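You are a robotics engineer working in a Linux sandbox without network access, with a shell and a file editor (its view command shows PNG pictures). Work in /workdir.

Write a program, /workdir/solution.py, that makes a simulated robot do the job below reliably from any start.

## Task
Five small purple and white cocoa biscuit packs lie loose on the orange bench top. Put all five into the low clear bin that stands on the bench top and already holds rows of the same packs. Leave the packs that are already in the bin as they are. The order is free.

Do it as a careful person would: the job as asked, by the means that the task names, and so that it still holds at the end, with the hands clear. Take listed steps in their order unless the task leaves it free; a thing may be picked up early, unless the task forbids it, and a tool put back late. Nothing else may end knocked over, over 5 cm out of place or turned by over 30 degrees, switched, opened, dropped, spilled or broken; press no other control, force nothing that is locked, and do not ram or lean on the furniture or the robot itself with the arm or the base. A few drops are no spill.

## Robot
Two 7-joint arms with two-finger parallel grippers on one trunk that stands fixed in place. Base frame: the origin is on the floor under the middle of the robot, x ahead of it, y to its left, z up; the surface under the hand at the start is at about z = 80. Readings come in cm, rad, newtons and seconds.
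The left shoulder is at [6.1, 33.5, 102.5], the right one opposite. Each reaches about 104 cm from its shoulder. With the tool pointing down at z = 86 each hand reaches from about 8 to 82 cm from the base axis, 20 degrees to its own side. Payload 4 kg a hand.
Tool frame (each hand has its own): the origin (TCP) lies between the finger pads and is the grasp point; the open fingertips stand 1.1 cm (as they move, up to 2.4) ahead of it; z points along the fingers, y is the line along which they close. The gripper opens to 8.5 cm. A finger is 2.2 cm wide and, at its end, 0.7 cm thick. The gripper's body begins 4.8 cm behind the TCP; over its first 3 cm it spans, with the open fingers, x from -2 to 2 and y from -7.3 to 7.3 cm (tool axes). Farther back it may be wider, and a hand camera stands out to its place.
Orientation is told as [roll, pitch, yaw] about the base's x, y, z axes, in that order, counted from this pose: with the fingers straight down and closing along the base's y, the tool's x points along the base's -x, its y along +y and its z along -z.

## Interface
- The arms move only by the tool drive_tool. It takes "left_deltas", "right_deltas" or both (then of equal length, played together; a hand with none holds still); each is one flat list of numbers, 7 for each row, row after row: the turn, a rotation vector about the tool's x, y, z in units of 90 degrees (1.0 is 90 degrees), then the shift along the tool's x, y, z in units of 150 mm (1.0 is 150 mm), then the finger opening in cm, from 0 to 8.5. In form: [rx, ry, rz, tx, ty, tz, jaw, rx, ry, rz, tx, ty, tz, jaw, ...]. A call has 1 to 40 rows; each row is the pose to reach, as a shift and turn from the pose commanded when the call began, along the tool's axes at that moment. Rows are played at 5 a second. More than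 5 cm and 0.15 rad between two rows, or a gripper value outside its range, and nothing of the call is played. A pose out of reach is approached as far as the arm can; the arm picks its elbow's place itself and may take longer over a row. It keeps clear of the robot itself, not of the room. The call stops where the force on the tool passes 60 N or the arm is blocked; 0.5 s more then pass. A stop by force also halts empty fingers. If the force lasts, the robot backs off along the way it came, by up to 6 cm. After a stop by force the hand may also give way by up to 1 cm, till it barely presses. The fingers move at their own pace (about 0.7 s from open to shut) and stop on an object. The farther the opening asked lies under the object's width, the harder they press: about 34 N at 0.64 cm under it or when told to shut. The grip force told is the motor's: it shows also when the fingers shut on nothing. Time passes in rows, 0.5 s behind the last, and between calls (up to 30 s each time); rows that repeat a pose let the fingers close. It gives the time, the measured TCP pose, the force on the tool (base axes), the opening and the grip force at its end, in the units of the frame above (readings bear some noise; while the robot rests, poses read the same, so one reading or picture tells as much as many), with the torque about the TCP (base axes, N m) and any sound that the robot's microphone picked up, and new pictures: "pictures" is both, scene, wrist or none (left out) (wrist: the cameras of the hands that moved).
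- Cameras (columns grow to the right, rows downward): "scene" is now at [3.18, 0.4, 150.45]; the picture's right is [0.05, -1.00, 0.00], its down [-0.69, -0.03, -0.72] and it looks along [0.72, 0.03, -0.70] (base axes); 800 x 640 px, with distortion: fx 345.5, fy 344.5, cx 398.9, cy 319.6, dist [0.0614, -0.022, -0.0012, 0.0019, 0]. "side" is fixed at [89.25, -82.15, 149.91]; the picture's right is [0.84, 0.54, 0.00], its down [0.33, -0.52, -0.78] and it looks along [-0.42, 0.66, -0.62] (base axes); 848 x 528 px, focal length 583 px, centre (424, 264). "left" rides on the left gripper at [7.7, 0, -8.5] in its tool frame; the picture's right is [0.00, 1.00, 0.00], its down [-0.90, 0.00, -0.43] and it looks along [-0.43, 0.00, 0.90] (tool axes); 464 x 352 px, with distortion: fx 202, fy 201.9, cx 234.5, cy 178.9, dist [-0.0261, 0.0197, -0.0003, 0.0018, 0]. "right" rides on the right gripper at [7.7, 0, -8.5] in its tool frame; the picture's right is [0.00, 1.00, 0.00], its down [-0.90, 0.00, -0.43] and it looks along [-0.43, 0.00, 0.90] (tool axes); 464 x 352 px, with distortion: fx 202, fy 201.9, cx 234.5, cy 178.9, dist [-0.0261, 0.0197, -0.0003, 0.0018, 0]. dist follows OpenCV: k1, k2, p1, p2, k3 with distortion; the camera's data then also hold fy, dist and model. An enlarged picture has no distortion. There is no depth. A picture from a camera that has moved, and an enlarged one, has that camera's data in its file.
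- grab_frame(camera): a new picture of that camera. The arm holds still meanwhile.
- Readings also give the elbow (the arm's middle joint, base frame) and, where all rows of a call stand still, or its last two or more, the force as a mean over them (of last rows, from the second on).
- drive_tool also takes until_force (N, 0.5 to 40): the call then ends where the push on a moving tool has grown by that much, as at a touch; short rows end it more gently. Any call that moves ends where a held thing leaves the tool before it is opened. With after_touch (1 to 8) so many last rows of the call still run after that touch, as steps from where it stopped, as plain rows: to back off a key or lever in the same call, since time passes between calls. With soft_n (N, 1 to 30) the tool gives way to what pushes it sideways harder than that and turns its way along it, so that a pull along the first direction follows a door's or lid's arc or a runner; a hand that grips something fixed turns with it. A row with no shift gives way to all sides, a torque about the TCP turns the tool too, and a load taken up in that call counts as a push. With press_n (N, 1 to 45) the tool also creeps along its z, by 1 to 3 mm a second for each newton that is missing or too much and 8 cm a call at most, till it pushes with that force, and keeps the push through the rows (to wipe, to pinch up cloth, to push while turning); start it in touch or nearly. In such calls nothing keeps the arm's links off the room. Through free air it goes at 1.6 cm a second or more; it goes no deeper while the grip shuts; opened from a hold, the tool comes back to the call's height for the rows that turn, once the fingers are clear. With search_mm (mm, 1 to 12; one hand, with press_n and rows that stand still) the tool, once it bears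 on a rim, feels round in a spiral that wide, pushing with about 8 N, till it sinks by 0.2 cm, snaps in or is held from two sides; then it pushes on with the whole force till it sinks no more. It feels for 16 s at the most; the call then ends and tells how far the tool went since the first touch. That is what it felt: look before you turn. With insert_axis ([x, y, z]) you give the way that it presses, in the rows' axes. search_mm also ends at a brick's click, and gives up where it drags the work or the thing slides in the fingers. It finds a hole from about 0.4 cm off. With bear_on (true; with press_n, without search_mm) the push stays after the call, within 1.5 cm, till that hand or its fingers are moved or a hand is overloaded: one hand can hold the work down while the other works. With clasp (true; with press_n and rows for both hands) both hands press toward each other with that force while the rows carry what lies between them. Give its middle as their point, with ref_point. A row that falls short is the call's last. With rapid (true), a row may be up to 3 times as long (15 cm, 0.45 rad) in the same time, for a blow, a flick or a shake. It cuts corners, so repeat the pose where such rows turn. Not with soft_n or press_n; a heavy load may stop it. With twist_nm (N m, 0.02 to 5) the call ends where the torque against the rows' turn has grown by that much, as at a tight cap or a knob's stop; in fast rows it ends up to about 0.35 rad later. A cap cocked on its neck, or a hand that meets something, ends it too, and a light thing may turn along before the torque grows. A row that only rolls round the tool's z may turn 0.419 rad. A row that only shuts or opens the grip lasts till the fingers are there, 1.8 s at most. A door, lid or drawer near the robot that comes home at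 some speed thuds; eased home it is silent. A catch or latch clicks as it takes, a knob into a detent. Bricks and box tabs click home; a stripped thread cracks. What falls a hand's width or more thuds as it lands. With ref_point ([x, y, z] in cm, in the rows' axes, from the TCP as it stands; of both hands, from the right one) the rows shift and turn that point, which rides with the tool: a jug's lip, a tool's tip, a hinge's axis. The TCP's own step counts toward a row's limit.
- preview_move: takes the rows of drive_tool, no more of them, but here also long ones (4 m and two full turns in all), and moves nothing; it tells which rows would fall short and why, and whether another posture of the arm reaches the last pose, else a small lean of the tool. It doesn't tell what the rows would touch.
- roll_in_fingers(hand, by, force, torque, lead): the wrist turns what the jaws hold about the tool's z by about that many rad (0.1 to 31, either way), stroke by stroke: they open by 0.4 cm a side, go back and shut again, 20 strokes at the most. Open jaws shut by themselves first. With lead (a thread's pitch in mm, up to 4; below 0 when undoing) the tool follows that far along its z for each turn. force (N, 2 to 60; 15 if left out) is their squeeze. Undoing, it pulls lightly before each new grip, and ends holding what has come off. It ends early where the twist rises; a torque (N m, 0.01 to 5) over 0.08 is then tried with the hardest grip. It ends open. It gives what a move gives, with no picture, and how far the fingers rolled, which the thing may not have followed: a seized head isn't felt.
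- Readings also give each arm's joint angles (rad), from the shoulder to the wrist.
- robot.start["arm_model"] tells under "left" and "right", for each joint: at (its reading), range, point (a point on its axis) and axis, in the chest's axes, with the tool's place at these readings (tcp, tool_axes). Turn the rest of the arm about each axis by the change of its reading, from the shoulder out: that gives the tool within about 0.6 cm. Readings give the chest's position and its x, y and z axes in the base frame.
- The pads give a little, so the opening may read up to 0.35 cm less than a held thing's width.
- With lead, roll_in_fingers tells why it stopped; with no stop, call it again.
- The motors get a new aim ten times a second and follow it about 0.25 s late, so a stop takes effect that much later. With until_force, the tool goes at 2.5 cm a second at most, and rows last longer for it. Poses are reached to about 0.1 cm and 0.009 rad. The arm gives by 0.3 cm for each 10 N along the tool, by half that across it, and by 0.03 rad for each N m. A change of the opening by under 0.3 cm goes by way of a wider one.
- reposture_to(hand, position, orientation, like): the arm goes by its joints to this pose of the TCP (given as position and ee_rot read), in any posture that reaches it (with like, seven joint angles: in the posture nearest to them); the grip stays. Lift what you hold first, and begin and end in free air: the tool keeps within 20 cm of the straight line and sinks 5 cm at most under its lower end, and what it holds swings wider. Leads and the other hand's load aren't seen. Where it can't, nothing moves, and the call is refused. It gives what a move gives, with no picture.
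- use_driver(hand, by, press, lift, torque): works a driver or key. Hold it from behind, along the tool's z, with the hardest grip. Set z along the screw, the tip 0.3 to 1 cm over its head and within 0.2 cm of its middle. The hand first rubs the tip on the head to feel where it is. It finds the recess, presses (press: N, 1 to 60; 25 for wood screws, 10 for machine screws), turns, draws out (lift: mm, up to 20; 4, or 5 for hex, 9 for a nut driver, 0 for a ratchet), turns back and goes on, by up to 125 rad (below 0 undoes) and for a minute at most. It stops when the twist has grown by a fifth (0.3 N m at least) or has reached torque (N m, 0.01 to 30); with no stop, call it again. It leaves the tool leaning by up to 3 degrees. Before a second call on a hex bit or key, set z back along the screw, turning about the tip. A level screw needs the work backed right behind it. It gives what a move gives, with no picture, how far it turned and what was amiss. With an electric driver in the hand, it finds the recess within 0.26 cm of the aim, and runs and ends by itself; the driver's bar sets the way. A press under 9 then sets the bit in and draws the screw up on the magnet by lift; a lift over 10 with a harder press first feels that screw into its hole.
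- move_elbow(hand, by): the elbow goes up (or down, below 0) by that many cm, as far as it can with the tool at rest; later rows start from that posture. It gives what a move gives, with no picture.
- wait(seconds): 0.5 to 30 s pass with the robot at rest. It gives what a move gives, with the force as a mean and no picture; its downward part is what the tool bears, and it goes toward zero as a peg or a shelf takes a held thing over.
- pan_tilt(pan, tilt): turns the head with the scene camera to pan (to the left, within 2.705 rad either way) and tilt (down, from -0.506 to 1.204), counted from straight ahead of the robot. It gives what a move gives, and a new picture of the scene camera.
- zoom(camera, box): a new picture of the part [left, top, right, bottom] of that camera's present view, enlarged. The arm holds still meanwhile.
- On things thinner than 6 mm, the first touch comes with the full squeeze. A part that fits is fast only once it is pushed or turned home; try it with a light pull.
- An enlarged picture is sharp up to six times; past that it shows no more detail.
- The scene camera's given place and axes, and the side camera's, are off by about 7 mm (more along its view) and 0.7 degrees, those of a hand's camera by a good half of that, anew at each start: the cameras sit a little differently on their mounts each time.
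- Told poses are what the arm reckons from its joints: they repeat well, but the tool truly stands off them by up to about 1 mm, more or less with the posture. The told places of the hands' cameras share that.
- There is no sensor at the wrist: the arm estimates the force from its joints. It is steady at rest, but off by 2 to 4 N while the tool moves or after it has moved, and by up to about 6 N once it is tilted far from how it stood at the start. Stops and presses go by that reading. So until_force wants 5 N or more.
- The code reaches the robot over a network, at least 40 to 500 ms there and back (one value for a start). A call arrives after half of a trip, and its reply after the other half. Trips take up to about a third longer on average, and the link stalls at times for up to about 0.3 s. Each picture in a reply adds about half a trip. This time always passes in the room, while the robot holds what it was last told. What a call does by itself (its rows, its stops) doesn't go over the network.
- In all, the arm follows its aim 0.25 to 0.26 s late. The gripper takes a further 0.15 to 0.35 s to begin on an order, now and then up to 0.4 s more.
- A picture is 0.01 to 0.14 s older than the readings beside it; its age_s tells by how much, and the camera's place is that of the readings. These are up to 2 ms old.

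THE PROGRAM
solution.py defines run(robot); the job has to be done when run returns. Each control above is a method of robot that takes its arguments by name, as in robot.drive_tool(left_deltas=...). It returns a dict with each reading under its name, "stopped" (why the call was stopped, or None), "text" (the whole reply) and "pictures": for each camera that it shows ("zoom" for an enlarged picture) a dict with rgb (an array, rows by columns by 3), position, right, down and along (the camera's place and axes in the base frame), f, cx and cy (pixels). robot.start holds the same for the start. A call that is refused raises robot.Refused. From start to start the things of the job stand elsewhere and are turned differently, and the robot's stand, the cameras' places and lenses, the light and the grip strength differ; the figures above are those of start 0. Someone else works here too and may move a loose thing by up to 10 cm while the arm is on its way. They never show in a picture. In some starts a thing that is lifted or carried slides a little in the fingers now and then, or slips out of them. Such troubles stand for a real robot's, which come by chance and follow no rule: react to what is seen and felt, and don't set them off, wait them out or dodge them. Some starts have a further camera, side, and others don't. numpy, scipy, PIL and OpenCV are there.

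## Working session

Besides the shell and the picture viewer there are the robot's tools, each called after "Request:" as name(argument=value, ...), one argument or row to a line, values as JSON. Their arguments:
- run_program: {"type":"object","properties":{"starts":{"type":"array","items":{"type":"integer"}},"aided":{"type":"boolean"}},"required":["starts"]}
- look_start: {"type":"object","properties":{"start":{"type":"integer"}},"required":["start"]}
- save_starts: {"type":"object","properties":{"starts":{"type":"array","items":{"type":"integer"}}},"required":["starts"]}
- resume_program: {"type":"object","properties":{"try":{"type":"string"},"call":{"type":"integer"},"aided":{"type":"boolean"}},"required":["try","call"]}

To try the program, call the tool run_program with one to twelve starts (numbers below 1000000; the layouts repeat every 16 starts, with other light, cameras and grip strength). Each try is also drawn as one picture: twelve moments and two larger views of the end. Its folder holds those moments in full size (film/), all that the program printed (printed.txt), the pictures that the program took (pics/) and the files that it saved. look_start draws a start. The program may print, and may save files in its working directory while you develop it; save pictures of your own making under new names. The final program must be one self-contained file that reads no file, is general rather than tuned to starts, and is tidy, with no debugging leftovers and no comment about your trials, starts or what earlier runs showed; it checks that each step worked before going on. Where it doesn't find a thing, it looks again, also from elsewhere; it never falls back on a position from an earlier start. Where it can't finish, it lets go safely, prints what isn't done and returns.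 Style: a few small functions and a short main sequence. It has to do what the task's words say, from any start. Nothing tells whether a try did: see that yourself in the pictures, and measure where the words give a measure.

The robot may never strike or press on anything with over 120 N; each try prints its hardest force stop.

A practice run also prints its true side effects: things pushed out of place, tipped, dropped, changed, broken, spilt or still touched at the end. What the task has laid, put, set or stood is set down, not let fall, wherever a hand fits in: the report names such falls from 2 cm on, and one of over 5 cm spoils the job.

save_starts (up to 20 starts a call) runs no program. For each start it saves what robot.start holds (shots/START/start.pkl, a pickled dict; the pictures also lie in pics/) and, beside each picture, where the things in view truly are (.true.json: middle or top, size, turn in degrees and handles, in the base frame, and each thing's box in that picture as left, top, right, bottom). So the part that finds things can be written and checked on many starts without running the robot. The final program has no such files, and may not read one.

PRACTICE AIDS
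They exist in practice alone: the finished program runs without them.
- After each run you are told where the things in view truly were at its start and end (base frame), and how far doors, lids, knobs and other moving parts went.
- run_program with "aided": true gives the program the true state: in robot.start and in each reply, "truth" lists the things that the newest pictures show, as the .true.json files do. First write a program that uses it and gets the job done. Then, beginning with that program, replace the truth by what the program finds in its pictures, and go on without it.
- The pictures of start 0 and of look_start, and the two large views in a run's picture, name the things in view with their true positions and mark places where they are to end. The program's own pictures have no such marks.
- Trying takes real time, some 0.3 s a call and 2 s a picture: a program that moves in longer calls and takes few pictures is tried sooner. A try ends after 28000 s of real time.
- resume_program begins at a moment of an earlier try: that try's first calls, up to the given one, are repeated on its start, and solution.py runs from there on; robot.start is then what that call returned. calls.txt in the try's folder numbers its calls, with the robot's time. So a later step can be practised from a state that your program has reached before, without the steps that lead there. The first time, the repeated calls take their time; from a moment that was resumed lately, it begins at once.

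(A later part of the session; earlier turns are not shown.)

View /workdir/v/sc0.png

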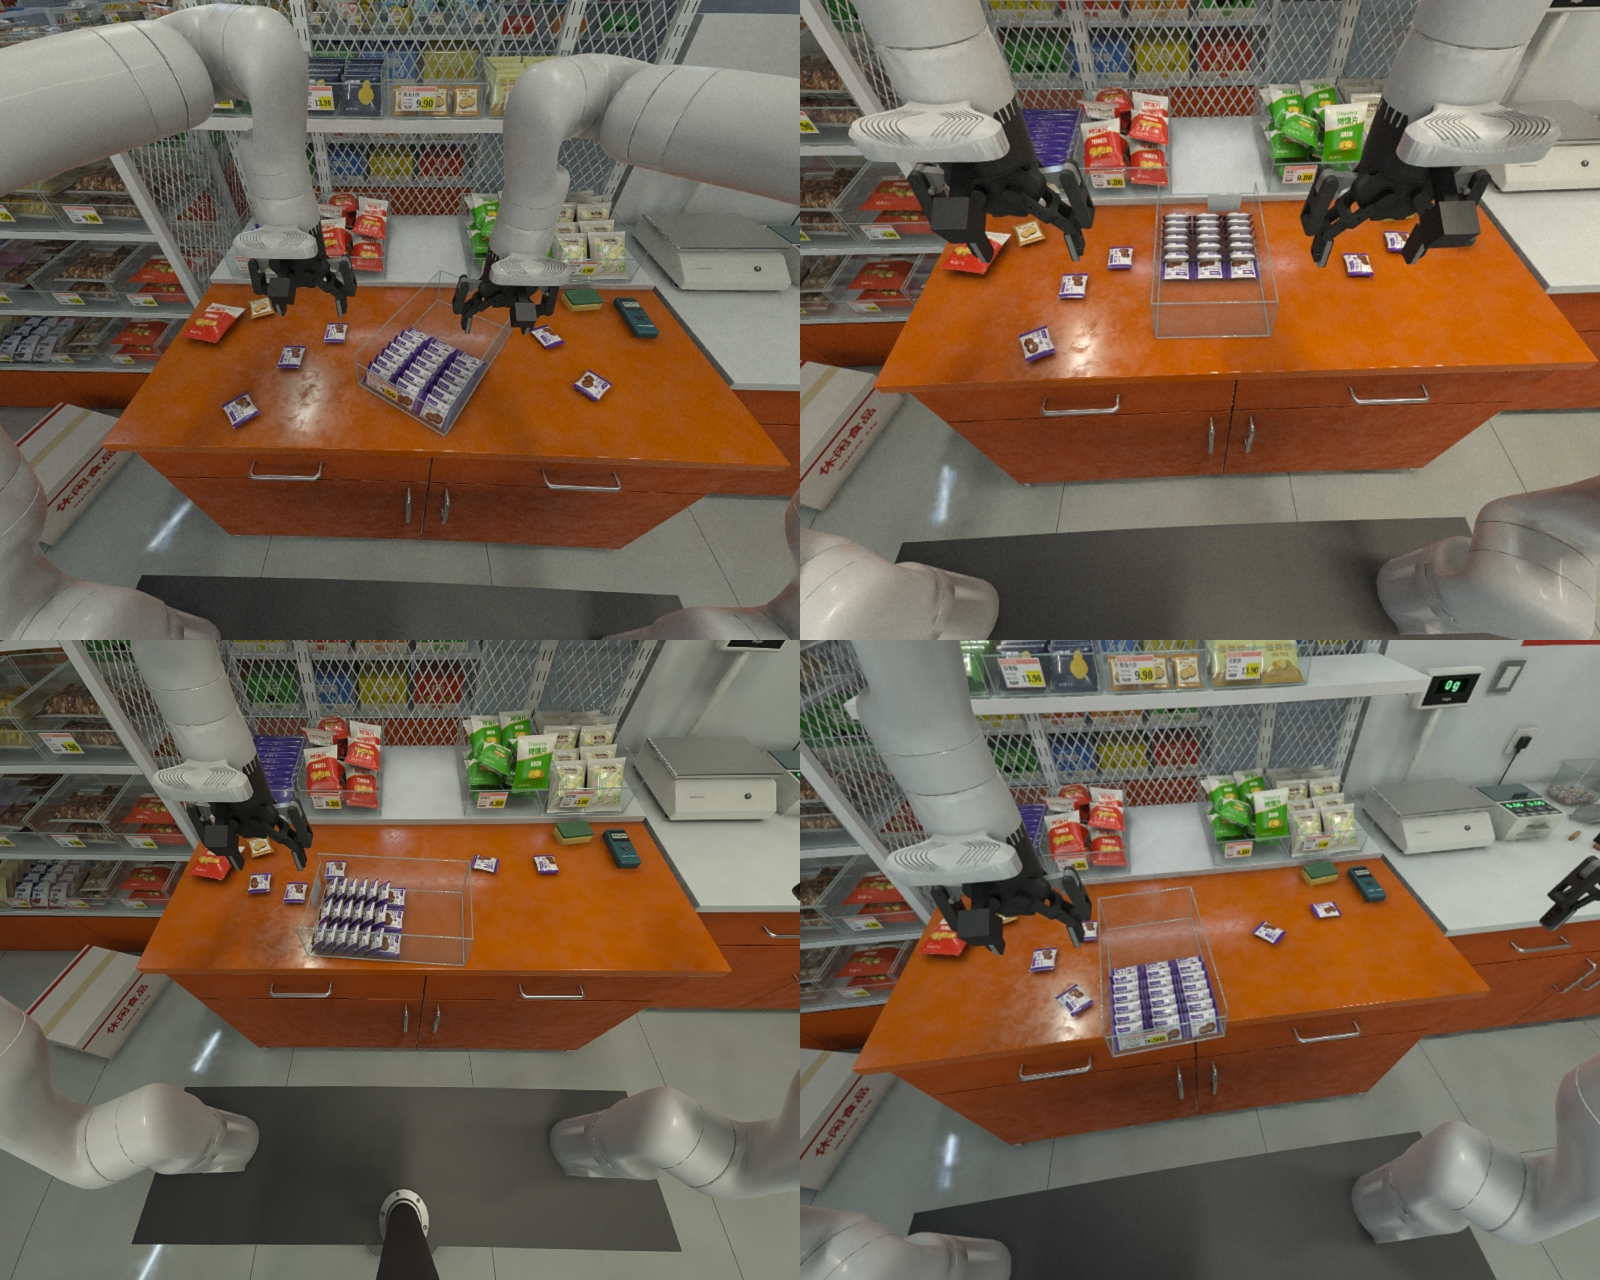

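View /workdir/v/sc1.png

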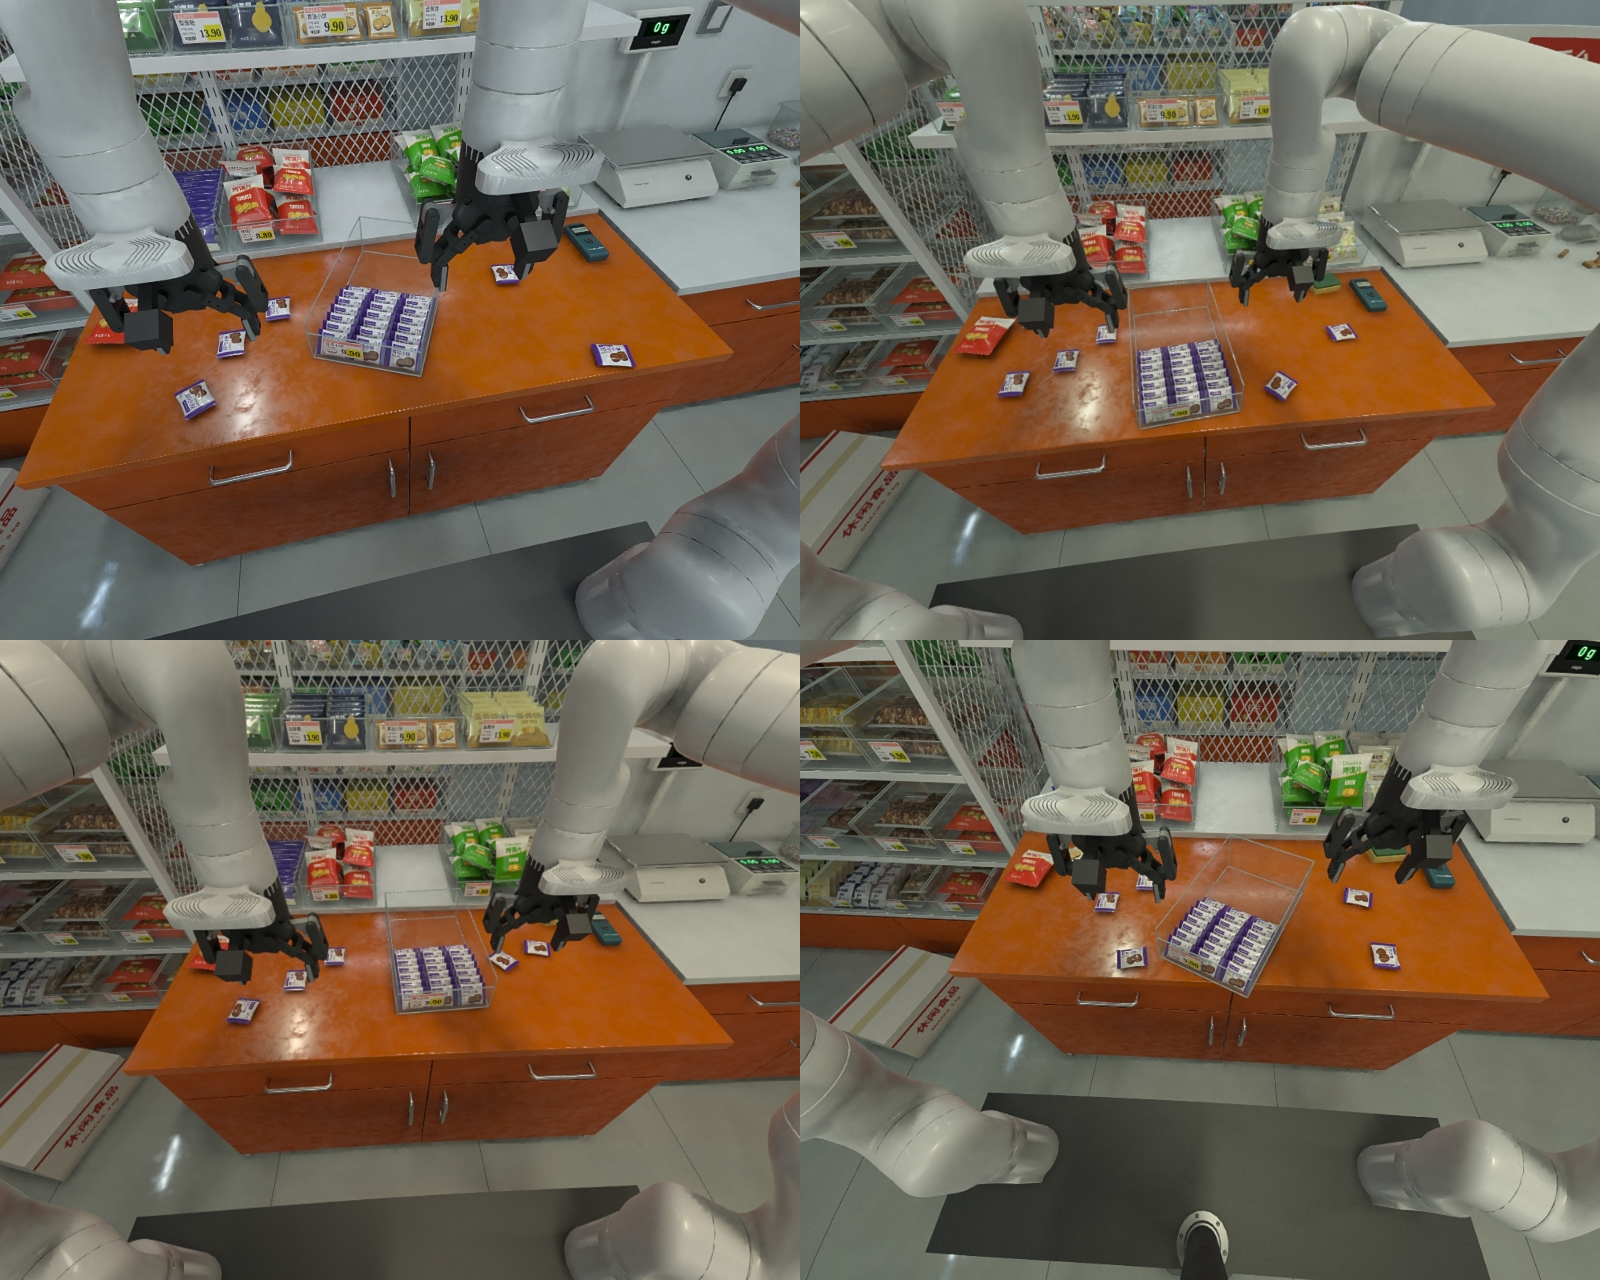

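View /workdir/v/sc2.png

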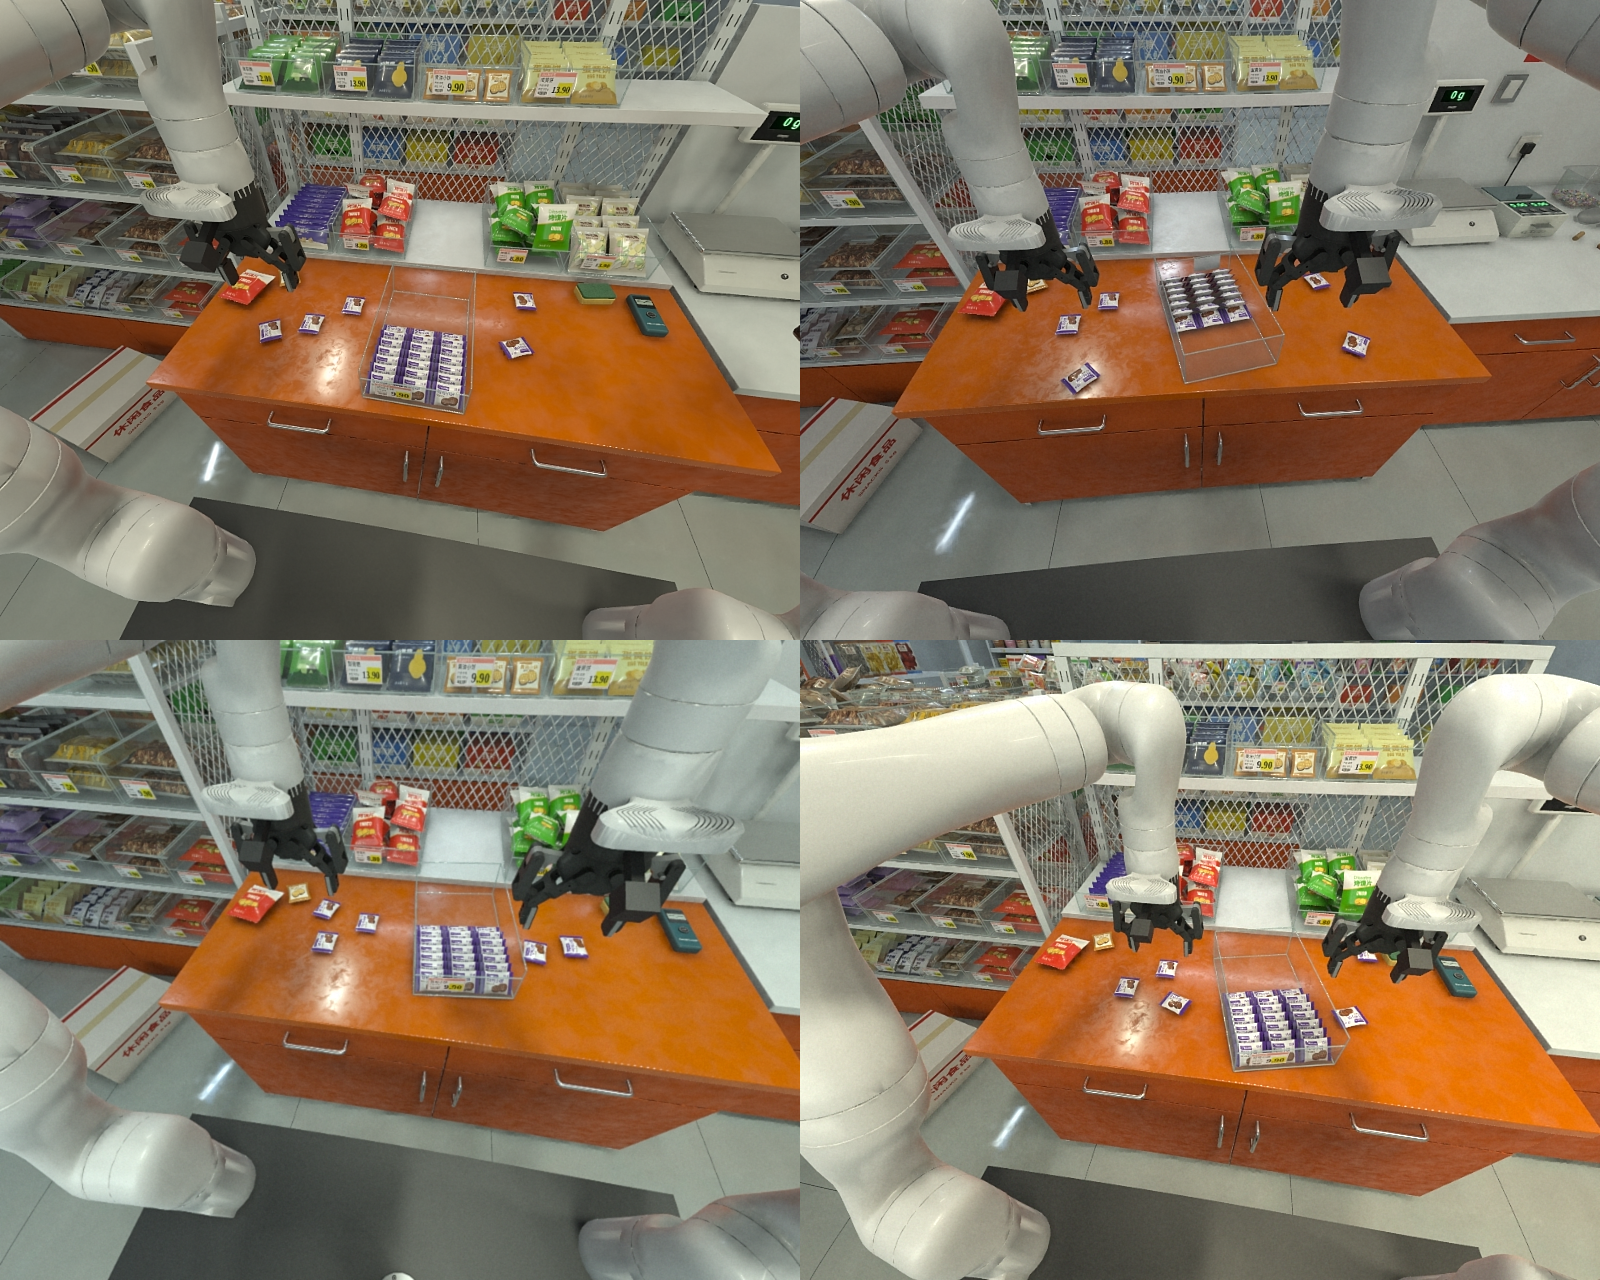

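View /workdir/v/sc3.png

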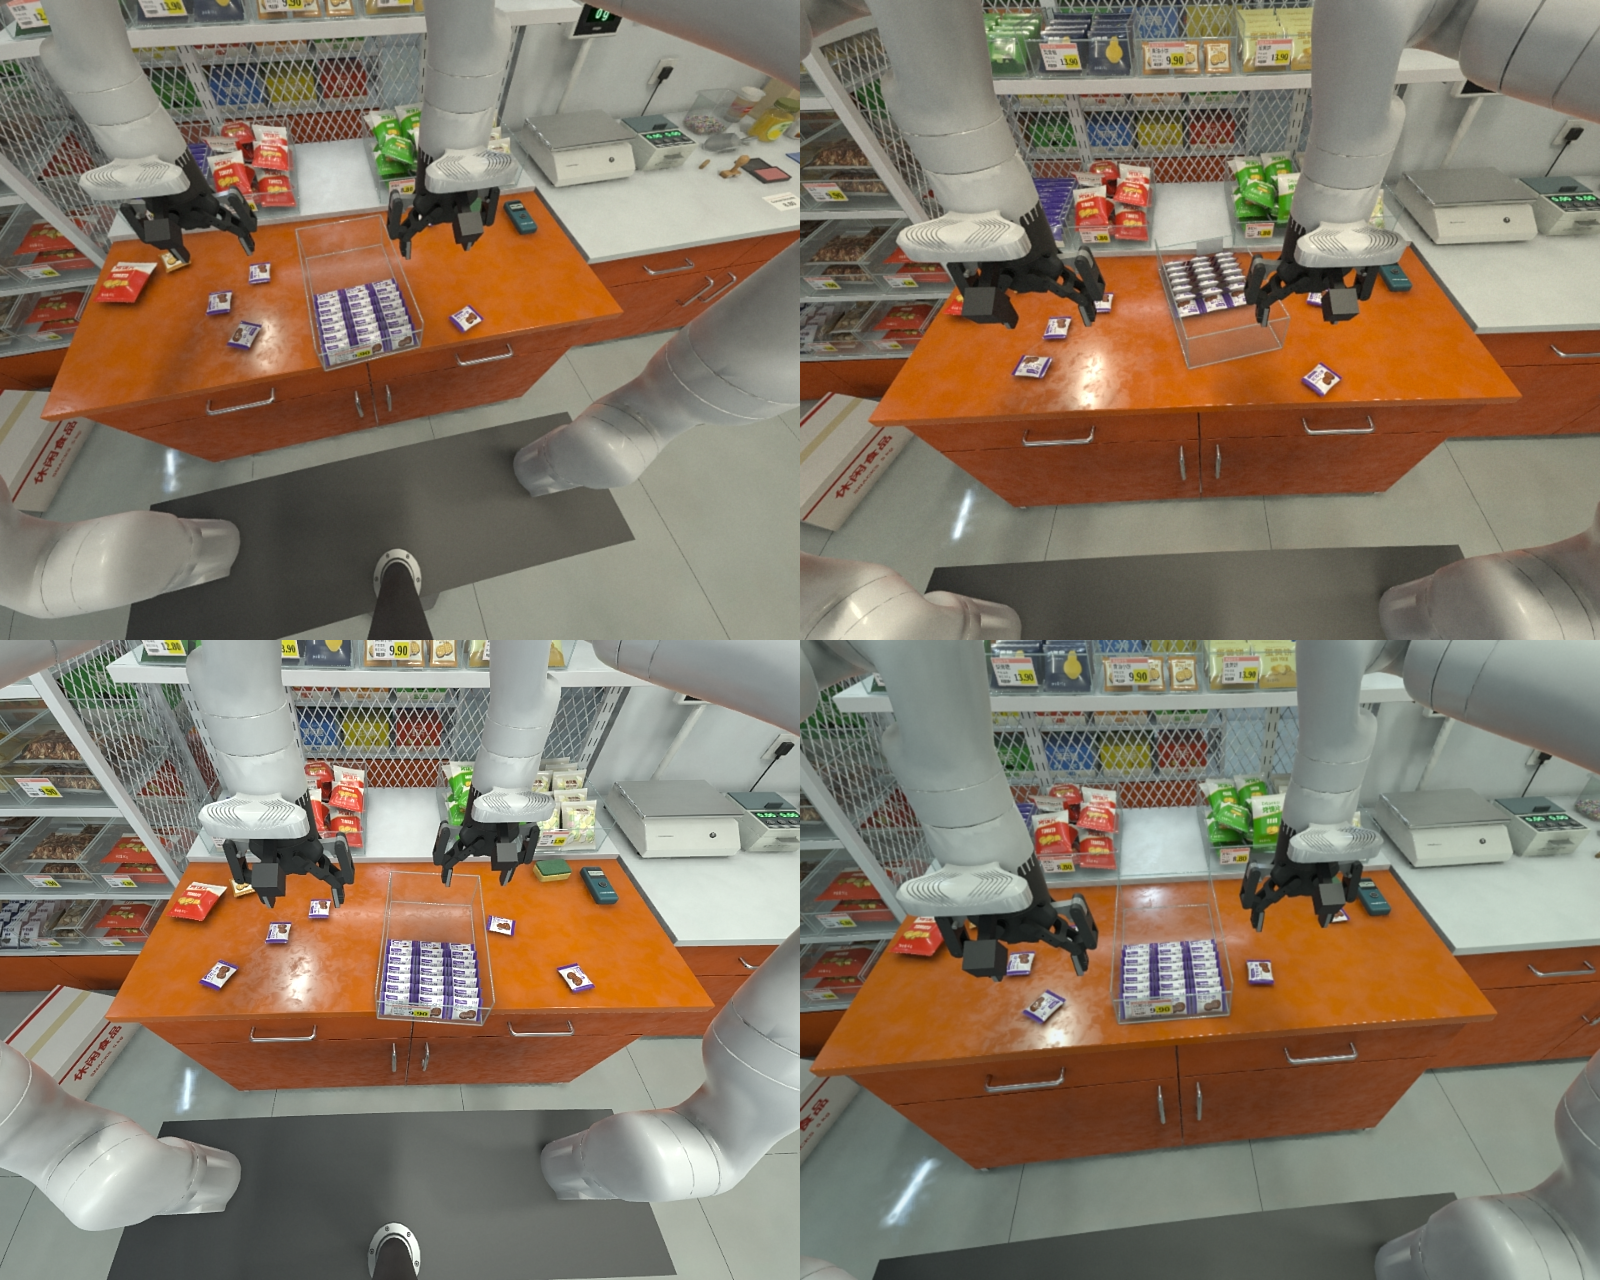

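```bash
cd /workdir; cat > dev/base.py <<'E'
import numpy as np, pickle
from scipy.spatial.transform import Rotation as Rot
DOWN=np.diag([-1.,1,-1])
def rz(a): return Rot.from_euler('z',a,degrees=True).as_matrix()
def ry(a): return Rot.from_euler('y',a,degrees=True).as_matrix()
def rx(a): return Rot.from_euler('x',a,degrees=True).as_matrix()
class B:
    def __init__(s,robot): s.r=robot; s.last=robot.start; s.log=[]
    def pose(s,h): return np.array(s.last[h+'_position']), Rot.from_euler('xyz',s.last[h+'_ee_rot']).as_matrix()@DOWN
    def rows(s,h,p,R,jaw,n=None,step=4):
        p0,R0=s.pose(h); d=R0.T@(np.array(p)-p0); w=Rot.from_matrix(R0.T@R).as_rotvec()
        n=n or int(max(1,np.ceil(np.linalg.norm(d)/step),np.ceil(np.linalg.norm(w)/.14)))
        return [float(v) for k in range(1,n+1) for v in [*(w*k/n/(np.pi/2)),*(d*k/n/15),jaw]]
    def go(s,h,p,R,jaw=8.5,tag=None,n=None,step=4,**kw):
        s.last=s.r.drive_tool(**{h+'_deltas':s.rows(h,p,R,jaw,n,step)},**kw)
        print('GO',h,np.round(p,2),tag); print(s.last['text']); s.log.append((tag,s.last)); return s.last
    def keep(s,tag,rep): s.log.append((tag,rep)); return rep
    def save(s): pickle.dump(s.log,open('log.pkl','wb'))
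def proj(c,P):
    d=np.asarray(P,float)-c['position']; z=d@c['along']
    return np.stack([c['cx']+c['f']*(d@c['right'])/z,c['cy']+c['f']*(d@c['down'])/z],-1)
E
cat dev/base.py > solution.py; cat >> solution.py <<'E'
def run(robot):
    b=B(robot)
    print([k for k in robot.start])
    b.go('left',[30,50,112],DOWN); b.go('right',[30,-55,112],DOWN)
    r=b.keep('head',robot.pan_tilt(pan=0,tilt=0.85)); print(r['text'])
    c=r['pictures']['scene']
    u,v=proj(c,[63,-9,83])
    z=b.keep('zbin',robot.zoom(camera='scene',box=[int(u-110),int(v-90),int(u+110),int(v+90)])); print(z['text'],{k:(v if k!='rgb' else v.shape) for k,v in z['pictures']['zoom'].items()}, list(z))
    z=b.keep('zl',robot.zoom(camera='scene',box=[100,200,420,456]))
    z=b.keep('zw',robot.zoom(camera='scene',box=[100,220,700,430])); print({k:(v if k!='rgb' else v.shape) for k,v in z['pictures']['zoom'].items()})
    b.go('left',[61,30,100],DOWN,tag='h100',pictures='wrist')
    b.go('left',[61,30,90],DOWN,tag='h90',pictures='wrist')
    z=b.keep('zh',robot.zoom(camera='left',box=[170,100,300,220])); print({k:(v if k!='rgb' else v.shape) for k,v in z['pictures']['zoom'].items()})
    b.go('left',[61,30,82.4],DOWN,tag='h82',pictures='wrist',step=2)
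    for j in (6.6,6.2,5.8,5.4,5.0,4.5):
        b.go('left',[61,30,82.4],DOWN,jaw=j,tag='j%.1f'%j,n=3)
    b.go('left',[61,30,86],DOWN,jaw=4.5,tag='lift',pictures='wrist')
    b.go('left',[61,30,81.5],DOWN,jaw=4.5,tag='down',until_force=6,step=.3)
    p,R=b.pose('left')
    b.go('left',p,DOWN,jaw=7,tag='open',n=3)
    b.go('left',[61,30,100],DOWN,tag='up',pictures='wrist')
    pv=robot.preview_move(left_deltas=b.rows('left',[85,-10,90],DOWN,8.5,n=3)); print(pv)
    pv=robot.preview_move(left_deltas=b.rows('left',[61,30,100],rz(170)@DOWN,8.5,n=6)); print(pv)
    pv=robot.preview_move(left_deltas=b.rows('left',[61,30,100],rz(-170)@DOWN,8.5,n=6)); print(pv)
    b.go('right',[66,-12,105],rz(-33)@DOWN,tag='bin',pictures='wrist')
    b.go('right',[60,-40,105],rz(-33)@DOWN)
    sd=robot.start['pictures']['side']
    for a,j in ((-57,8.5),(-57,6.0),(33,6.0)):
        b.go('right',[60,-40,105],rz(a)@DOWN,jaw=j,tag='g')
        u,v=proj(sd,[60,-40,113])
        b.keep('zg',robot.zoom(camera='side',box=[int(u-130),max(0,int(v-120)),int(u+130),int(v+120)]))
    b.save()
E
```

```text
(no output)
```

Request:
run_program(
  starts=[0],
  aided=true,
)

```text
start 0: the program ran to its end; ended at 57 s after 31 calls; force stops 0; side effects: none; picture: runs/002_start0/film.png
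truly, at the start (base frame, cm): cocoa biscuit pack middle [70.1, -37.9, 81.0], turned -66.0 degrees; biscuit bin middle [63.1, -8.8, 85.7], turned -123.0 degrees; cocoa biscuit pack middle [70.0, 20.0, 81.0], turned -90.0 degrees; cocoa biscuit pack middle [61.0, 30.0, 81.0], turned -90.0 degrees; cocoa biscuit pack middle [45.3, 37.5, 81.0], turned -49.0 degrees; cocoa biscuit pack middle [54.3, -44.1, 81.0], turned 43.0 degrees; cocoa biscuit pack middle [47.1, -7.7, 82.7], turned 147.0 degrees; cocoa biscuit pack middle [49.3, -9.1, 82.7], turned 147.0 degrees; cocoa biscuit pack middle [44.8, -6.2, 82.7], turned 147.0 degrees; cocoa biscuit pack middle [51.6, -10.6, 82.7], turned 147.0 degrees; cocoa biscuit pack middle [53.9, -12.1, 82.6], turned 147.0 degrees; cocoa biscuit pack middle [56.4, -13.7, 82.3], turned 147.0 degrees; cocoa biscuit pack middle [51.3, -1.2, 82.7], turned 147.0 degrees; cocoa biscuit pack middle [53.5, -2.7, 82.7], turned 147.0 degrees; cocoa biscuit pack middle [49.1, 0.3, 82.7], turned 147.0 degrees; cocoa biscuit pack middle [55.8, -4.1, 82.7], turned 147.0 degrees
truly, at the end (base frame, cm): cocoa biscuit pack middle [70.1, -37.9, 81.0], turned -66.0 degrees; biscuit bin middle [63.1, -8.8, 85.7], turned -123.0 degrees; cocoa biscuit pack middle [70.0, 20.0, 81.0], turned -90.0 degrees; cocoa biscuit pack middle [61.0, 29.9, 81.0]; cocoa biscuit pack middle [45.3, 37.5, 81.0], turned -49.0 degrees; cocoa biscuit pack middle [54.3, -44.1, 81.0], turned 43.0 degrees; cocoa biscuit pack middle [53.3, 6.8, 82.7], turned 147.0 degrees; butter biscuit pack middle [80.0, 44.0, 81.0], turned -65.0 degrees; cocoa biscuit pack middle [55.5, 5.3, 82.7], turned 147.0 degrees; cocoa biscuit pack middle [57.7, 3.9, 82.7], turned 147.0 degrees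; tomato rusk bag middle [72.0, 54.0, 82.3], turned -102.0 degrees; cocoa biscuit pack middle [60.0, 2.5, 82.7], turned 147.0 degrees; cocoa biscuit pack middle [62.3, 0.9, 82.6], turned 147.0 degrees; cocoa biscuit pack middle [59.4, -15.7, 81.4], turned 147.0 degrees; cocoa biscuit pack middle [56.4, -13.7, 82.3], turned 147.0 degrees; cocoa biscuit pack middle [64.8, -0.7, 82.3], turned 147.0 degrees
truly, parts that move: left bench drawer slides from 0 (shut) to 380 (open) mm: 0 at the start, 0 to 0 on the way, 0 at the end
left_wrist_force: [0.5, -0.3, 0.1]
left_ft_torque: [0.13, 0.01, 0.04]
left_width: 8.51
left_finger_force: 0.1
left_joint angles: [-0.438, 0.901, -1.243, 1.121, 0.838, 1.611, 2.559]
left_elbow: [35.09, 47.7, 129.1]
right_position: [60.02, -39.97, 105.04]
right_ee_rot: [-0.007, 0.0, -1.0]
right_wrist_force: [-0.3, 1.7, -0.4]
right_ft_torque: [-0.33, -0.05, 0.06]
right_width: 8.51
right_finger_force: 0.0
right_joint angles: [-0.543, 0.761, -1.014, 1.012, 0.63, 1.651, 1.878]
right_elbow: [30.1, -48.51, 133.3]
right joints allow a turn about the tool's z of: [5.411, -1.396]
chest position: [-0.01, 0.01, 102.49]
chest axes: [[1.0, 0.0, 0.0], [0.0, 1.0, 0.0], [0.0, 0.0, 1.0]]
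head pan, tilt: [0.002, 0.848]
GO right [ 60 -40 105] g
clock: 52.8
left_position: [61.13, 30.0, 99.93]
left_ee_rot: [0.0, -0.002, -0.002]
left_wrist_force: [-0.5, 0.4, 0.5]
left_ft_torque: [-0.04, -0.09, 0.05]
left_width: 8.51
left_finger_force: 0.1
left_joint angles: [-0.438, 0.901, -1.243, 1.121, 0.838, 1.611, 2.559]
left_elbow: [35.09, 47.7, 129.1]
right_position: [59.98, -39.94, 104.95]
right_ee_rot: [0.0, -0.005, -0.988]
right_wrist_force: [0.1, -0.4, 0.4]
right_ft_torque: [-0.01, -0.02, -0.06]
right_width: 6.05
right_finger_force: 0.0
right_joint angles: [-0.553, 0.757, -1.021, 1.03, 0.632, 1.635, 1.885]
right_elbow: [29.8, -48.7, 133.42]
right joints allow a turn about the tool's z of: [5.411, -1.396]
chest position: [-0.01, 0.01, 102.49]
chest axes: [[1.0, 0.0, 0.0], [0.0, 1.0, 0.0], [0.0, 0.0, 1.0]]
head pan, tilt: [0.002, 0.848]
GO right [ 60 -40 105] g
clock: 56.8
left_position: [61.13, 29.99, 99.94]
left_ee_rot: [0.0, -0.003, -0.002]
left_wrist_force: [1.5, 0.0, 0.0]
left_ft_torque: [0.03, 0.08, 0.06]
left_width: 8.51
left_finger_force: 0.1
left_joint angles: [-0.438, 0.901, -1.243, 1.121, 0.838, 1.611, 2.559]
left_elbow: [35.09, 47.7, 129.1]
right_position: [59.97, -40.02, 104.94]
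right_ee_rot: [0.006, -0.002, 0.487]
right_wrist_force: [-2.3, 1.2, -0.2]
right_ft_torque: [-0.25, -0.45, -0.07]
right_width: 6.05
right_finger_force: 0.0
right_joint angles: [-0.586, 1.134, -1.89, 1.021, 1.325, 2.049, 3.061]
right_elbow: [36.8, -55.1, 120.79]
right hand out of reach, approached as far as the arm can: row 12 (row 12: joint 6, 7 at its end (1 is at the shoulder); short by 0.1 cm and 0.087 rad)
right joints allow a turn about the tool's z of: [6.283, 0.0]
chest position: [-0.01, 0.01, 102.49]
chest axes: [[1.0, 0.0, 0.0], [0.0, 1.0, 0.0], [0.0, 0.0, 1.0]]
head pan, tilt: [0.002, 0.848]
```

```bash
cd /workdir; ls -R runs/002_start0 | head -70; cat runs/002_start0/calls.txt | cut -c1-200; grep -v -e '^chest' -e '^head' -e '^right_' -e ft_torque runs/002_start0/printed.txt | cut -c1-900 | head -190
```

```text
runs/002_start0:
calls.txt
film
film.png
log.pkl
pics
printed.txt
solution.py

runs/002_start0/film:
00_0s.png
01_9s.png
02_11s.png
03_16s.png
04_23s.png
05_28s.png
06_28s.png
07_33s.png
08_39s.png
09_47s.png
10_53s.png
11_57s.png

runs/002_start0/pics:
000_left.json
000_left.png
000_right.json
000_right.png
000_scene.json
000_scene.png
000_side.json
000_side.png
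004_scene.json
004_scene.png
005_zoom.json
005_zoom.png
006_zoom.json
006_zoom.png
007_zoom.json
007_zoom.png
008_left.json
008_left.png
010_left.json
010_left.png
011_zoom.json
011_zoom.png
012_left.json
012_left.png
021_left.json
021_left.png
026_left.json
026_left.png
030_right.json
030_right.png
034_zoom.json
034_zoom.png
037_zoom.json
037_zoom.png
039_zoom.json
039_zoom.png
1 4.5 s drive_tool
2 9.3 s drive_tool
3 10.6 s pan_tilt
4 11.1 s zoom
5 11.6 s zoom
6 12.1 s zoom
7 15.8 s drive_tool
8 17.4 s drive_tool
9 17.9 s zoom
10 19.6 s drive_tool
11 22.8 s drive_tool
12 24.6 s drive_tool
13 26.2 s drive_tool
14 27.8 s drive_tool
15 30.5 s drive_tool
16 32.0 s drive_tool
17 33.0 s drive_tool
18 37.0 s drive_tool
19 39.0 s drive_tool
20 41.6 s drive_tool
21 42.0 s preview_move
22 42.4 s preview_move
23 42.7 s preview_move
24 46.5 s drive_tool
25 49.1 s drive_tool
26 50.8 s drive_tool
27 51.1 s zoom
28 52.8 s drive_tool
29 53.1 s zoom
30 56.8 s drive_tool
31 57.1 s zoom
GO left [ 30  50 112] None
clock: 4.5
left_position: [29.98, 50.03, 111.99]
left_ee_rot: [-0.005, -0.002, -0.002]
left_wrist_force: [0.7, -0.8, -0.4]
left_width: 8.51
left_finger_force: 0.1
left_joint angles: [-1.723, 0.686, -2.039, 1.644, 0.616, 1.798, 2.876]
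left_elbow: [0.6, 58.71, 135.4]
left joints allow a turn about the tool's z of: [0.524, -6.283]
GO right [ 30 -55 112] None
clock: 9.3
left_position: [30.04, 49.99, 111.96]
left_ee_rot: [0.0, 0.0, 0.0]
left_wrist_force: [0.9, -0.5, -0.3]
left_width: 8.51
left_finger_force: 0.1
left_joint angles: [-1.717, 0.684, -2.035, 1.644, 0.618, 1.798, 2.875]
left_elbow: [0.71, 58.59, 135.52]
right joints allow a turn about the tool's z of: [6.283, -0.175]
clock: 10.6
left_position: [30.04, 49.99, 111.97]
left_ee_rot: [0.0, 0.0, 0.0]
left_wrist_force: [0.7, 0.3, 0.4]
left_width: 8.51
left_finger_force: 0.2
left_joint angles: [-1.717, 0.682, -2.035, 1.644, 0.618, 1.798, 2.875]
left_elbow: [0.71, 58.59, 135.52]
3.56 times; it has an f, cx and cy of its own {'position': array([2.7600e+00, 1.0000e-02, 1.4977e+02]), 'right': array([ 9.e-04, -1.e+00,  0.e+00]), 'down': array([-7.502e-01, -7.000e-04, -6.612e-01]), 'along': array([ 6.612e-01,  6.000e-04, -7.502e-01]), 'f': 1231.1, 'cx': 281.2, 'cy': 335.7, 'age_s': 0.048, 'rgb': (640, 800, 3)} ['stopped', 'text', '3.56 times; it has an f, cx and cy of its own', 'truth', 'pictures']
{'position': array([2.7600e+00, 1.0000e-02, 1.4977e+02]), 'right': array([ 9.e-04, -1.e+00,  0.e+00]), 'down': array([-7.502e-01, -7.000e-04, -6.612e-01]), 'along': array([ 6.612e-01,  6.000e-04, -7.502e-01]), 'f': 475.6, 'cx': 400.3, 'cy': 312.4, 'age_s': 0.051, 'rgb': (640, 800, 3)}
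GO left [ 61  30 100] h100
clock: 15.8
left_position: [60.95, 30.05, 100.12]
left_ee_rot: [0.0, 0.0, 0.0]
left_wrist_force: [0.4, 0.4, -0.7]
left_width: 8.51
left_finger_force: 0.0
left_joint angles: [-0.44, 0.899, -1.246, 1.121, 0.838, 1.616, 2.557]
left_elbow: [34.99, 47.78, 129.13]
left joints allow a turn about the tool's z of: [0.524, -6.283]
GO left [61 30 90] h90
clock: 17.4
left_position: [61.01, 29.97, 89.95]
left_ee_rot: [0.0, 0.002, 0.0]
left_wrist_force: [0.6, 0.9, 1.0]
left_width: 8.51
left_finger_force: 0.0
left_joint angles: [-0.468, 1.005, -1.194, 1.309, 0.92, 1.408, 2.468]
left_elbow: [37.02, 49.7, 125.5]
left joints allow a turn about the tool's z of: [0.698, -6.283]
{'position': array([53.32, 30.07, 98.35]), 'right': array([ 0.0018,  1.    , -0.0011]), 'down': array([ 0.9021, -0.0012,  0.4316]), 'along': array([ 0.4316, -0.0018, -0.9021]), 'f': 593.0, 'cx': 230.9, 'cy': 233.0, 'age_s': 0.047, 'rgb': (354, 464, 3)}
GO left [61.  30.  82.4] h82
clock: 19.6
left_position: [60.95, 30.1, 82.38]
left_ee_rot: [0.0, 0.002, 0.0]
left_wrist_force: [0.0, 0.2, 0.4]
left_width: 8.51
left_finger_force: 0.0
left_joint angles: [-0.469, 1.101, -1.134, 1.396, 1.007, 1.276, 2.407]
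left_elbow: [38.78, 50.59, 122.02]
left joints allow a turn about the tool's z of: [0.698, -6.283]
GO left [61.  30.  82.4] j6.6
clock: 22.8
left_position: [61.07, 29.92, 82.35]
left_ee_rot: [0.0, 0.0, 0.0]
left_wrist_force: [0.3, 0.2, -1.1]
left_width: 6.64
left_finger_force: 0.0
left_joint angles: [-0.464, 1.103, -1.133, 1.393, 1.007, 1.274, 2.405]
left_elbow: [38.99, 50.51, 122.0]
left joints allow a turn about the tool's z of: [0.698, -6.283]
GO left [61.  30.  82.4] j6.2
clock: 24.6
left_position: [60.96, 30.02, 82.46]
left_ee_rot: [0.0, 0.0, 0.0]
left_wrist_force: [0.3, 0.0, -2.2]
left_width: 6.24
left_finger_force: 0.1
left_joint angles: [-0.468, 1.1, -1.134, 1.396, 1.005, 1.274, 2.407]
left_elbow: [38.81, 50.61, 122.1]
left joints allow a turn about the tool's z of: [0.698, -6.283]
GO left [61.  30.  82.4] j5.8
clock: 26.2
left_position: [61.05, 30.01, 82.35]
left_ee_rot: [0.0, 0.0, 0.0]
left_wrist_force: [0.1, 0.0, -0.9]
left_width: 5.84
left_finger_force: 0.0
left_joint angles: [-0.466, 1.103, -1.133, 1.393, 1.007, 1.274, 2.407]
left_elbow: [38.9, 50.6, 122.0]
left joints allow a turn about the tool's z of: [0.698, -6.283]
GO left [61.  30.  82.4] j5.4
clock: 27.8
left_position: [60.97, 29.94, 82.38]
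left_ee_rot: [0.0, 0.0, 0.0]
left_wrist_force: [0.1, 0.0, -1.3]
left_width: 5.47
left_finger_force: 0.1
left_joint angles: [-0.466, 1.101, -1.133, 1.396, 1.005, 1.274, 2.405]
left_elbow: [38.91, 50.5, 122.02]
left joints allow a turn about the tool's z of: [0.698, -6.283]
GO left [61.  30.  82.4] j5.0
clock: 30.5
left_position: [61.0, 30.04, 82.42]
left_ee_rot: [0.0, -0.003, 0.0]
left_wrist_force: [0.4, -0.1, 0.5]
left_width: 5.04
left_finger_force: 0.2
left_joint angles: [-0.469, 1.1, -1.133, 1.4, 1.007, 1.269, 2.405]
left_elbow: [38.81, 50.61, 122.1]
left joints allow a turn about the tool's z of: [0.698, -6.283]
GO left [61.  30.  82.4] j4.5
clock: 32.0
left_position: [61.01, 30.04, 82.44]
left_ee_rot: [0.0, -0.003, 0.0]
left_wrist_force: [0.2, 0.3, 0.4]
left_width: 4.24
left_finger_force: 1.1
left_joint angles: [-0.469, 1.098, -1.133, 1.4, 1.007, 1.269, 2.405]
left_elbow: [38.81, 50.61, 122.1]
left joints allow a turn about the tool's z of: [0.698, -6.283]
GO left [61 30 86] lift
clock: 33.0
left_position: [60.98, 29.98, 85.99]
left_ee_rot: [-0.002, 0.005, 0.0]
left_wrist_force: [0.6, -0.7, -0.6]
left_width: 4.24
left_finger_force: 0.4
left_joint angles: [-0.466, 1.054, -1.159, 1.354, 0.955, 1.339, 2.44]
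left_elbow: [38.01, 50.11, 123.8]
left joints allow a turn about the tool's z of: [0.698, -6.283]
GO left [61.  30.  81.5] down
clock: 37.0
left_position: [60.99, 29.93, 82.21]
left_ee_rot: [0.0, -0.002, -0.002]
left_wrist_force: [0.4, 0.0, 1.9]
left_width: 4.24
left_finger_force: 1.2
left_joint angles: [-0.466, 1.103, -1.131, 1.4, 1.009, 1.267, 2.403]
left_elbow: [38.91, 50.6, 122.0]
left joints allow a turn about the tool's z of: [0.698, -6.283]
stopped in row 15 (left hand): the force on the tool changed by as much as was asked; the commanded pose now lies on the row's line, as far along as the tool got
GO left [60.99 29.93 82.21] open
clock: 39.0
left_position: [60.99, 29.94, 82.22]
left_ee_rot: [0.0, -0.002, -0.002]
left_wrist_force: [0.1, -0.1, 0.4]
left_width: 7.04
left_finger_force: 0.1
left_joint angles: [-0.468, 1.101, -1.131, 1.4, 1.009, 1.267, 2.403]
left_elbow: [38.91, 50.6, 122.0]
left joints allow a turn about the tool's z of: [0.698, -6.283]
GO left [ 61  30 100] up
clock: 41.6
left_position: [61.13, 29.98, 99.92]
left_ee_rot: [0.0, -0.002, -0.002]
left_wrist_force: [0.1, -0.4, -0.3]
left_width: 8.51
left_finger_force: 0.0
left_joint angles: [-0.438, 0.901, -1.243, 1.121, 0.838, 1.611, 2.559]
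left_elbow: [35.09, 47.7, 129.1]
left joints allow a turn about the tool's z of: [0.524, -6.283]
{'stopped': None, 'text': 'left hand would fall short: row 2, 3 (row 2: joint 4 at its end (1 is at the shoulder); short by 9.6 cm and 0.0 rad; no clear posture reaches the last pose from here)', 'left hand would fall short': 'row 2, 3 (row 2: joint 4 at its end (1 is at the shoulder); short by 9.6 cm and 0.0 rad; no clear posture reaches the last pose from here)', 'truth': [{'name': 'cocoa biscuit pack', 'centre': [70.1, -37.9, 81.0], 'size': [5.8, 7.6, 2.1], 'yaw': -66.0, 'tilt': 0, 'foot_top_z': [80.0, 82.1]}, {'name': 'biscuit bin', 'centre': [63.1, -8.8, 85.7], 'size': [24.3, 39.0, 11.5], 'yaw': -123.0, 'tilt': 0, 'foot_top_z': [80.0, 91.5]}, {'name': 'cocoa biscuit pack', 'centre': [70.0, 20.0, 81.0], 'size': [5.8, 7.6, 2.1], 'yaw': -90.0, 'tilt': 0, 'foot_top_z': [80.0, 82.1]}, {'name': 'cocoa biscuit pack', 'centre': [61.0, 29.9, 81.0], 'corners': [[64.8, 27.1, 81.1], [64.7, 32.8
{'stopped': None, 'text': 'every row is in reach', 'every row is in reach': '', 'truth': [{'name': 'cocoa biscuit pack', 'centre': [70.1, -37.9, 81.0], 'size': [5.8, 7.6, 2.1], 'yaw': -66.0, 'tilt': 0, 'foot_top_z': [80.0, 82.1]}, {'name': 'biscuit bin', 'centre': [63.1, -8.8, 85.7], 'size': [24.3, 39.0, 11.5], 'yaw': -123.0, 'tilt': 0, 'foot_top_z': [80.0, 91.5]}, {'name': 'cocoa biscuit pack', 'centre': [70.0, 20.0, 81.0], 'size': [5.8, 7.6, 2.1], 'yaw': -90.0, 'tilt': 0, 'foot_top_z': [80.0, 82.1]}, {'name': 'cocoa biscuit pack', 'centre': [61.0, 29.9, 81.0], 'corners': [[64.8, 27.1, 81.1], [64.7, 32.8, 81.1], [57.2, 32.7, 81.0], [57.3, 27.0, 81.1]], 'top_z': 82.0}, {'name': 'cocoa biscuit pack', 'centre': [45.3, 37.5, 81.0], 'size': [5.8, 7.6, 2.1], 'yaw': -49.0, 'tilt': 0, 'foot_top_z':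 [80.0, 82.1]}, {'name': 'cocoa biscuit pack', 'centre': [54.3, -44.1, 81.0], 'size': [5.8, 7.6, 2
{'stopped': None, 'text': 'left hand would fall short: row 2, 3, 4, 5, 6 (row 2: joint 6, 7 at its end (1 is at the shoulder); short by 0.1 cm and 0.244 rad; another posture of the arm reaches the last pose)', 'left hand would fall short': 'row 2, 3, 4, 5, 6 (row 2: joint 6, 7 at its end (1 is at the shoulder); short by 0.1 cm and 0.244 rad; another posture of the arm reaches the last pose)', 'truth': [{'name': 'cocoa biscuit pack', 'centre': [70.1, -37.9, 81.0], 'size': [5.8, 7.6, 2.1], 'yaw': -66.0, 'tilt': 0, 'foot_top_z': [80.0, 82.1]}, {'name': 'biscuit bin', 'centre': [63.1, -8.8, 85.7], 'size': [24.3, 39.0, 11.5], 'yaw': -123.0, 'tilt': 0, 'foot_top_z': [80.0, 91.5]}, {'name': 'cocoa biscuit pack', 'centre': [70.0, 20.0, 81.0], 'size': [5.8, 7.6, 2.1], 'yaw': -90.0, 'tilt': 0, 'foot_top_z': [80.0, 82.1]}, {'name': 'cocoa biscuit pack', 'centre': [61.0, 29.9, 81.0], 'corners': [[64
GO right [ 66 -12 105] bin
clock: 46.5
left_position: [61.12, 29.99, 99.93]
left_ee_rot: [0.0, -0.003, -0.002]
left_wrist_force: [0.1, -0.1, -0.8]
left_width: 8.51
left_finger_force: 0.1
left_joint angles: [-0.438, 0.901, -1.243, 1.122, 0.838, 1.611, 2.559]
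left_elbow: [35.09, 47.7, 129.1]
right joints allow a turn about the tool's z of: [5.236, -1.047]
GO right [ 60 -40 105] None
clock: 49.1
left_position: [61.13, 30.0, 99.93]
left_ee_rot: [-0.002, -0.002, -0.002]
left_wrist_force: [0.9, -1.1, -0.1]
left_width: 8.51
left_finger_force: 0.0
left_joint angles: [-0.438, 0.901, -1.243, 1.121, 0.838, 1.611, 2.559]
left_elbow: [35.09, 47.7, 129.1]
right joints allow a turn about the tool's z of: [5.934, -0.873]
GO right [ 60 -40 105] g
clock: 50.8
left_position: [61.13, 30.0, 99.93]
left_ee_rot: [0.0, -0.002, -0.002]
left_wrist_force: [0.5, -0.3, 0.1]
```

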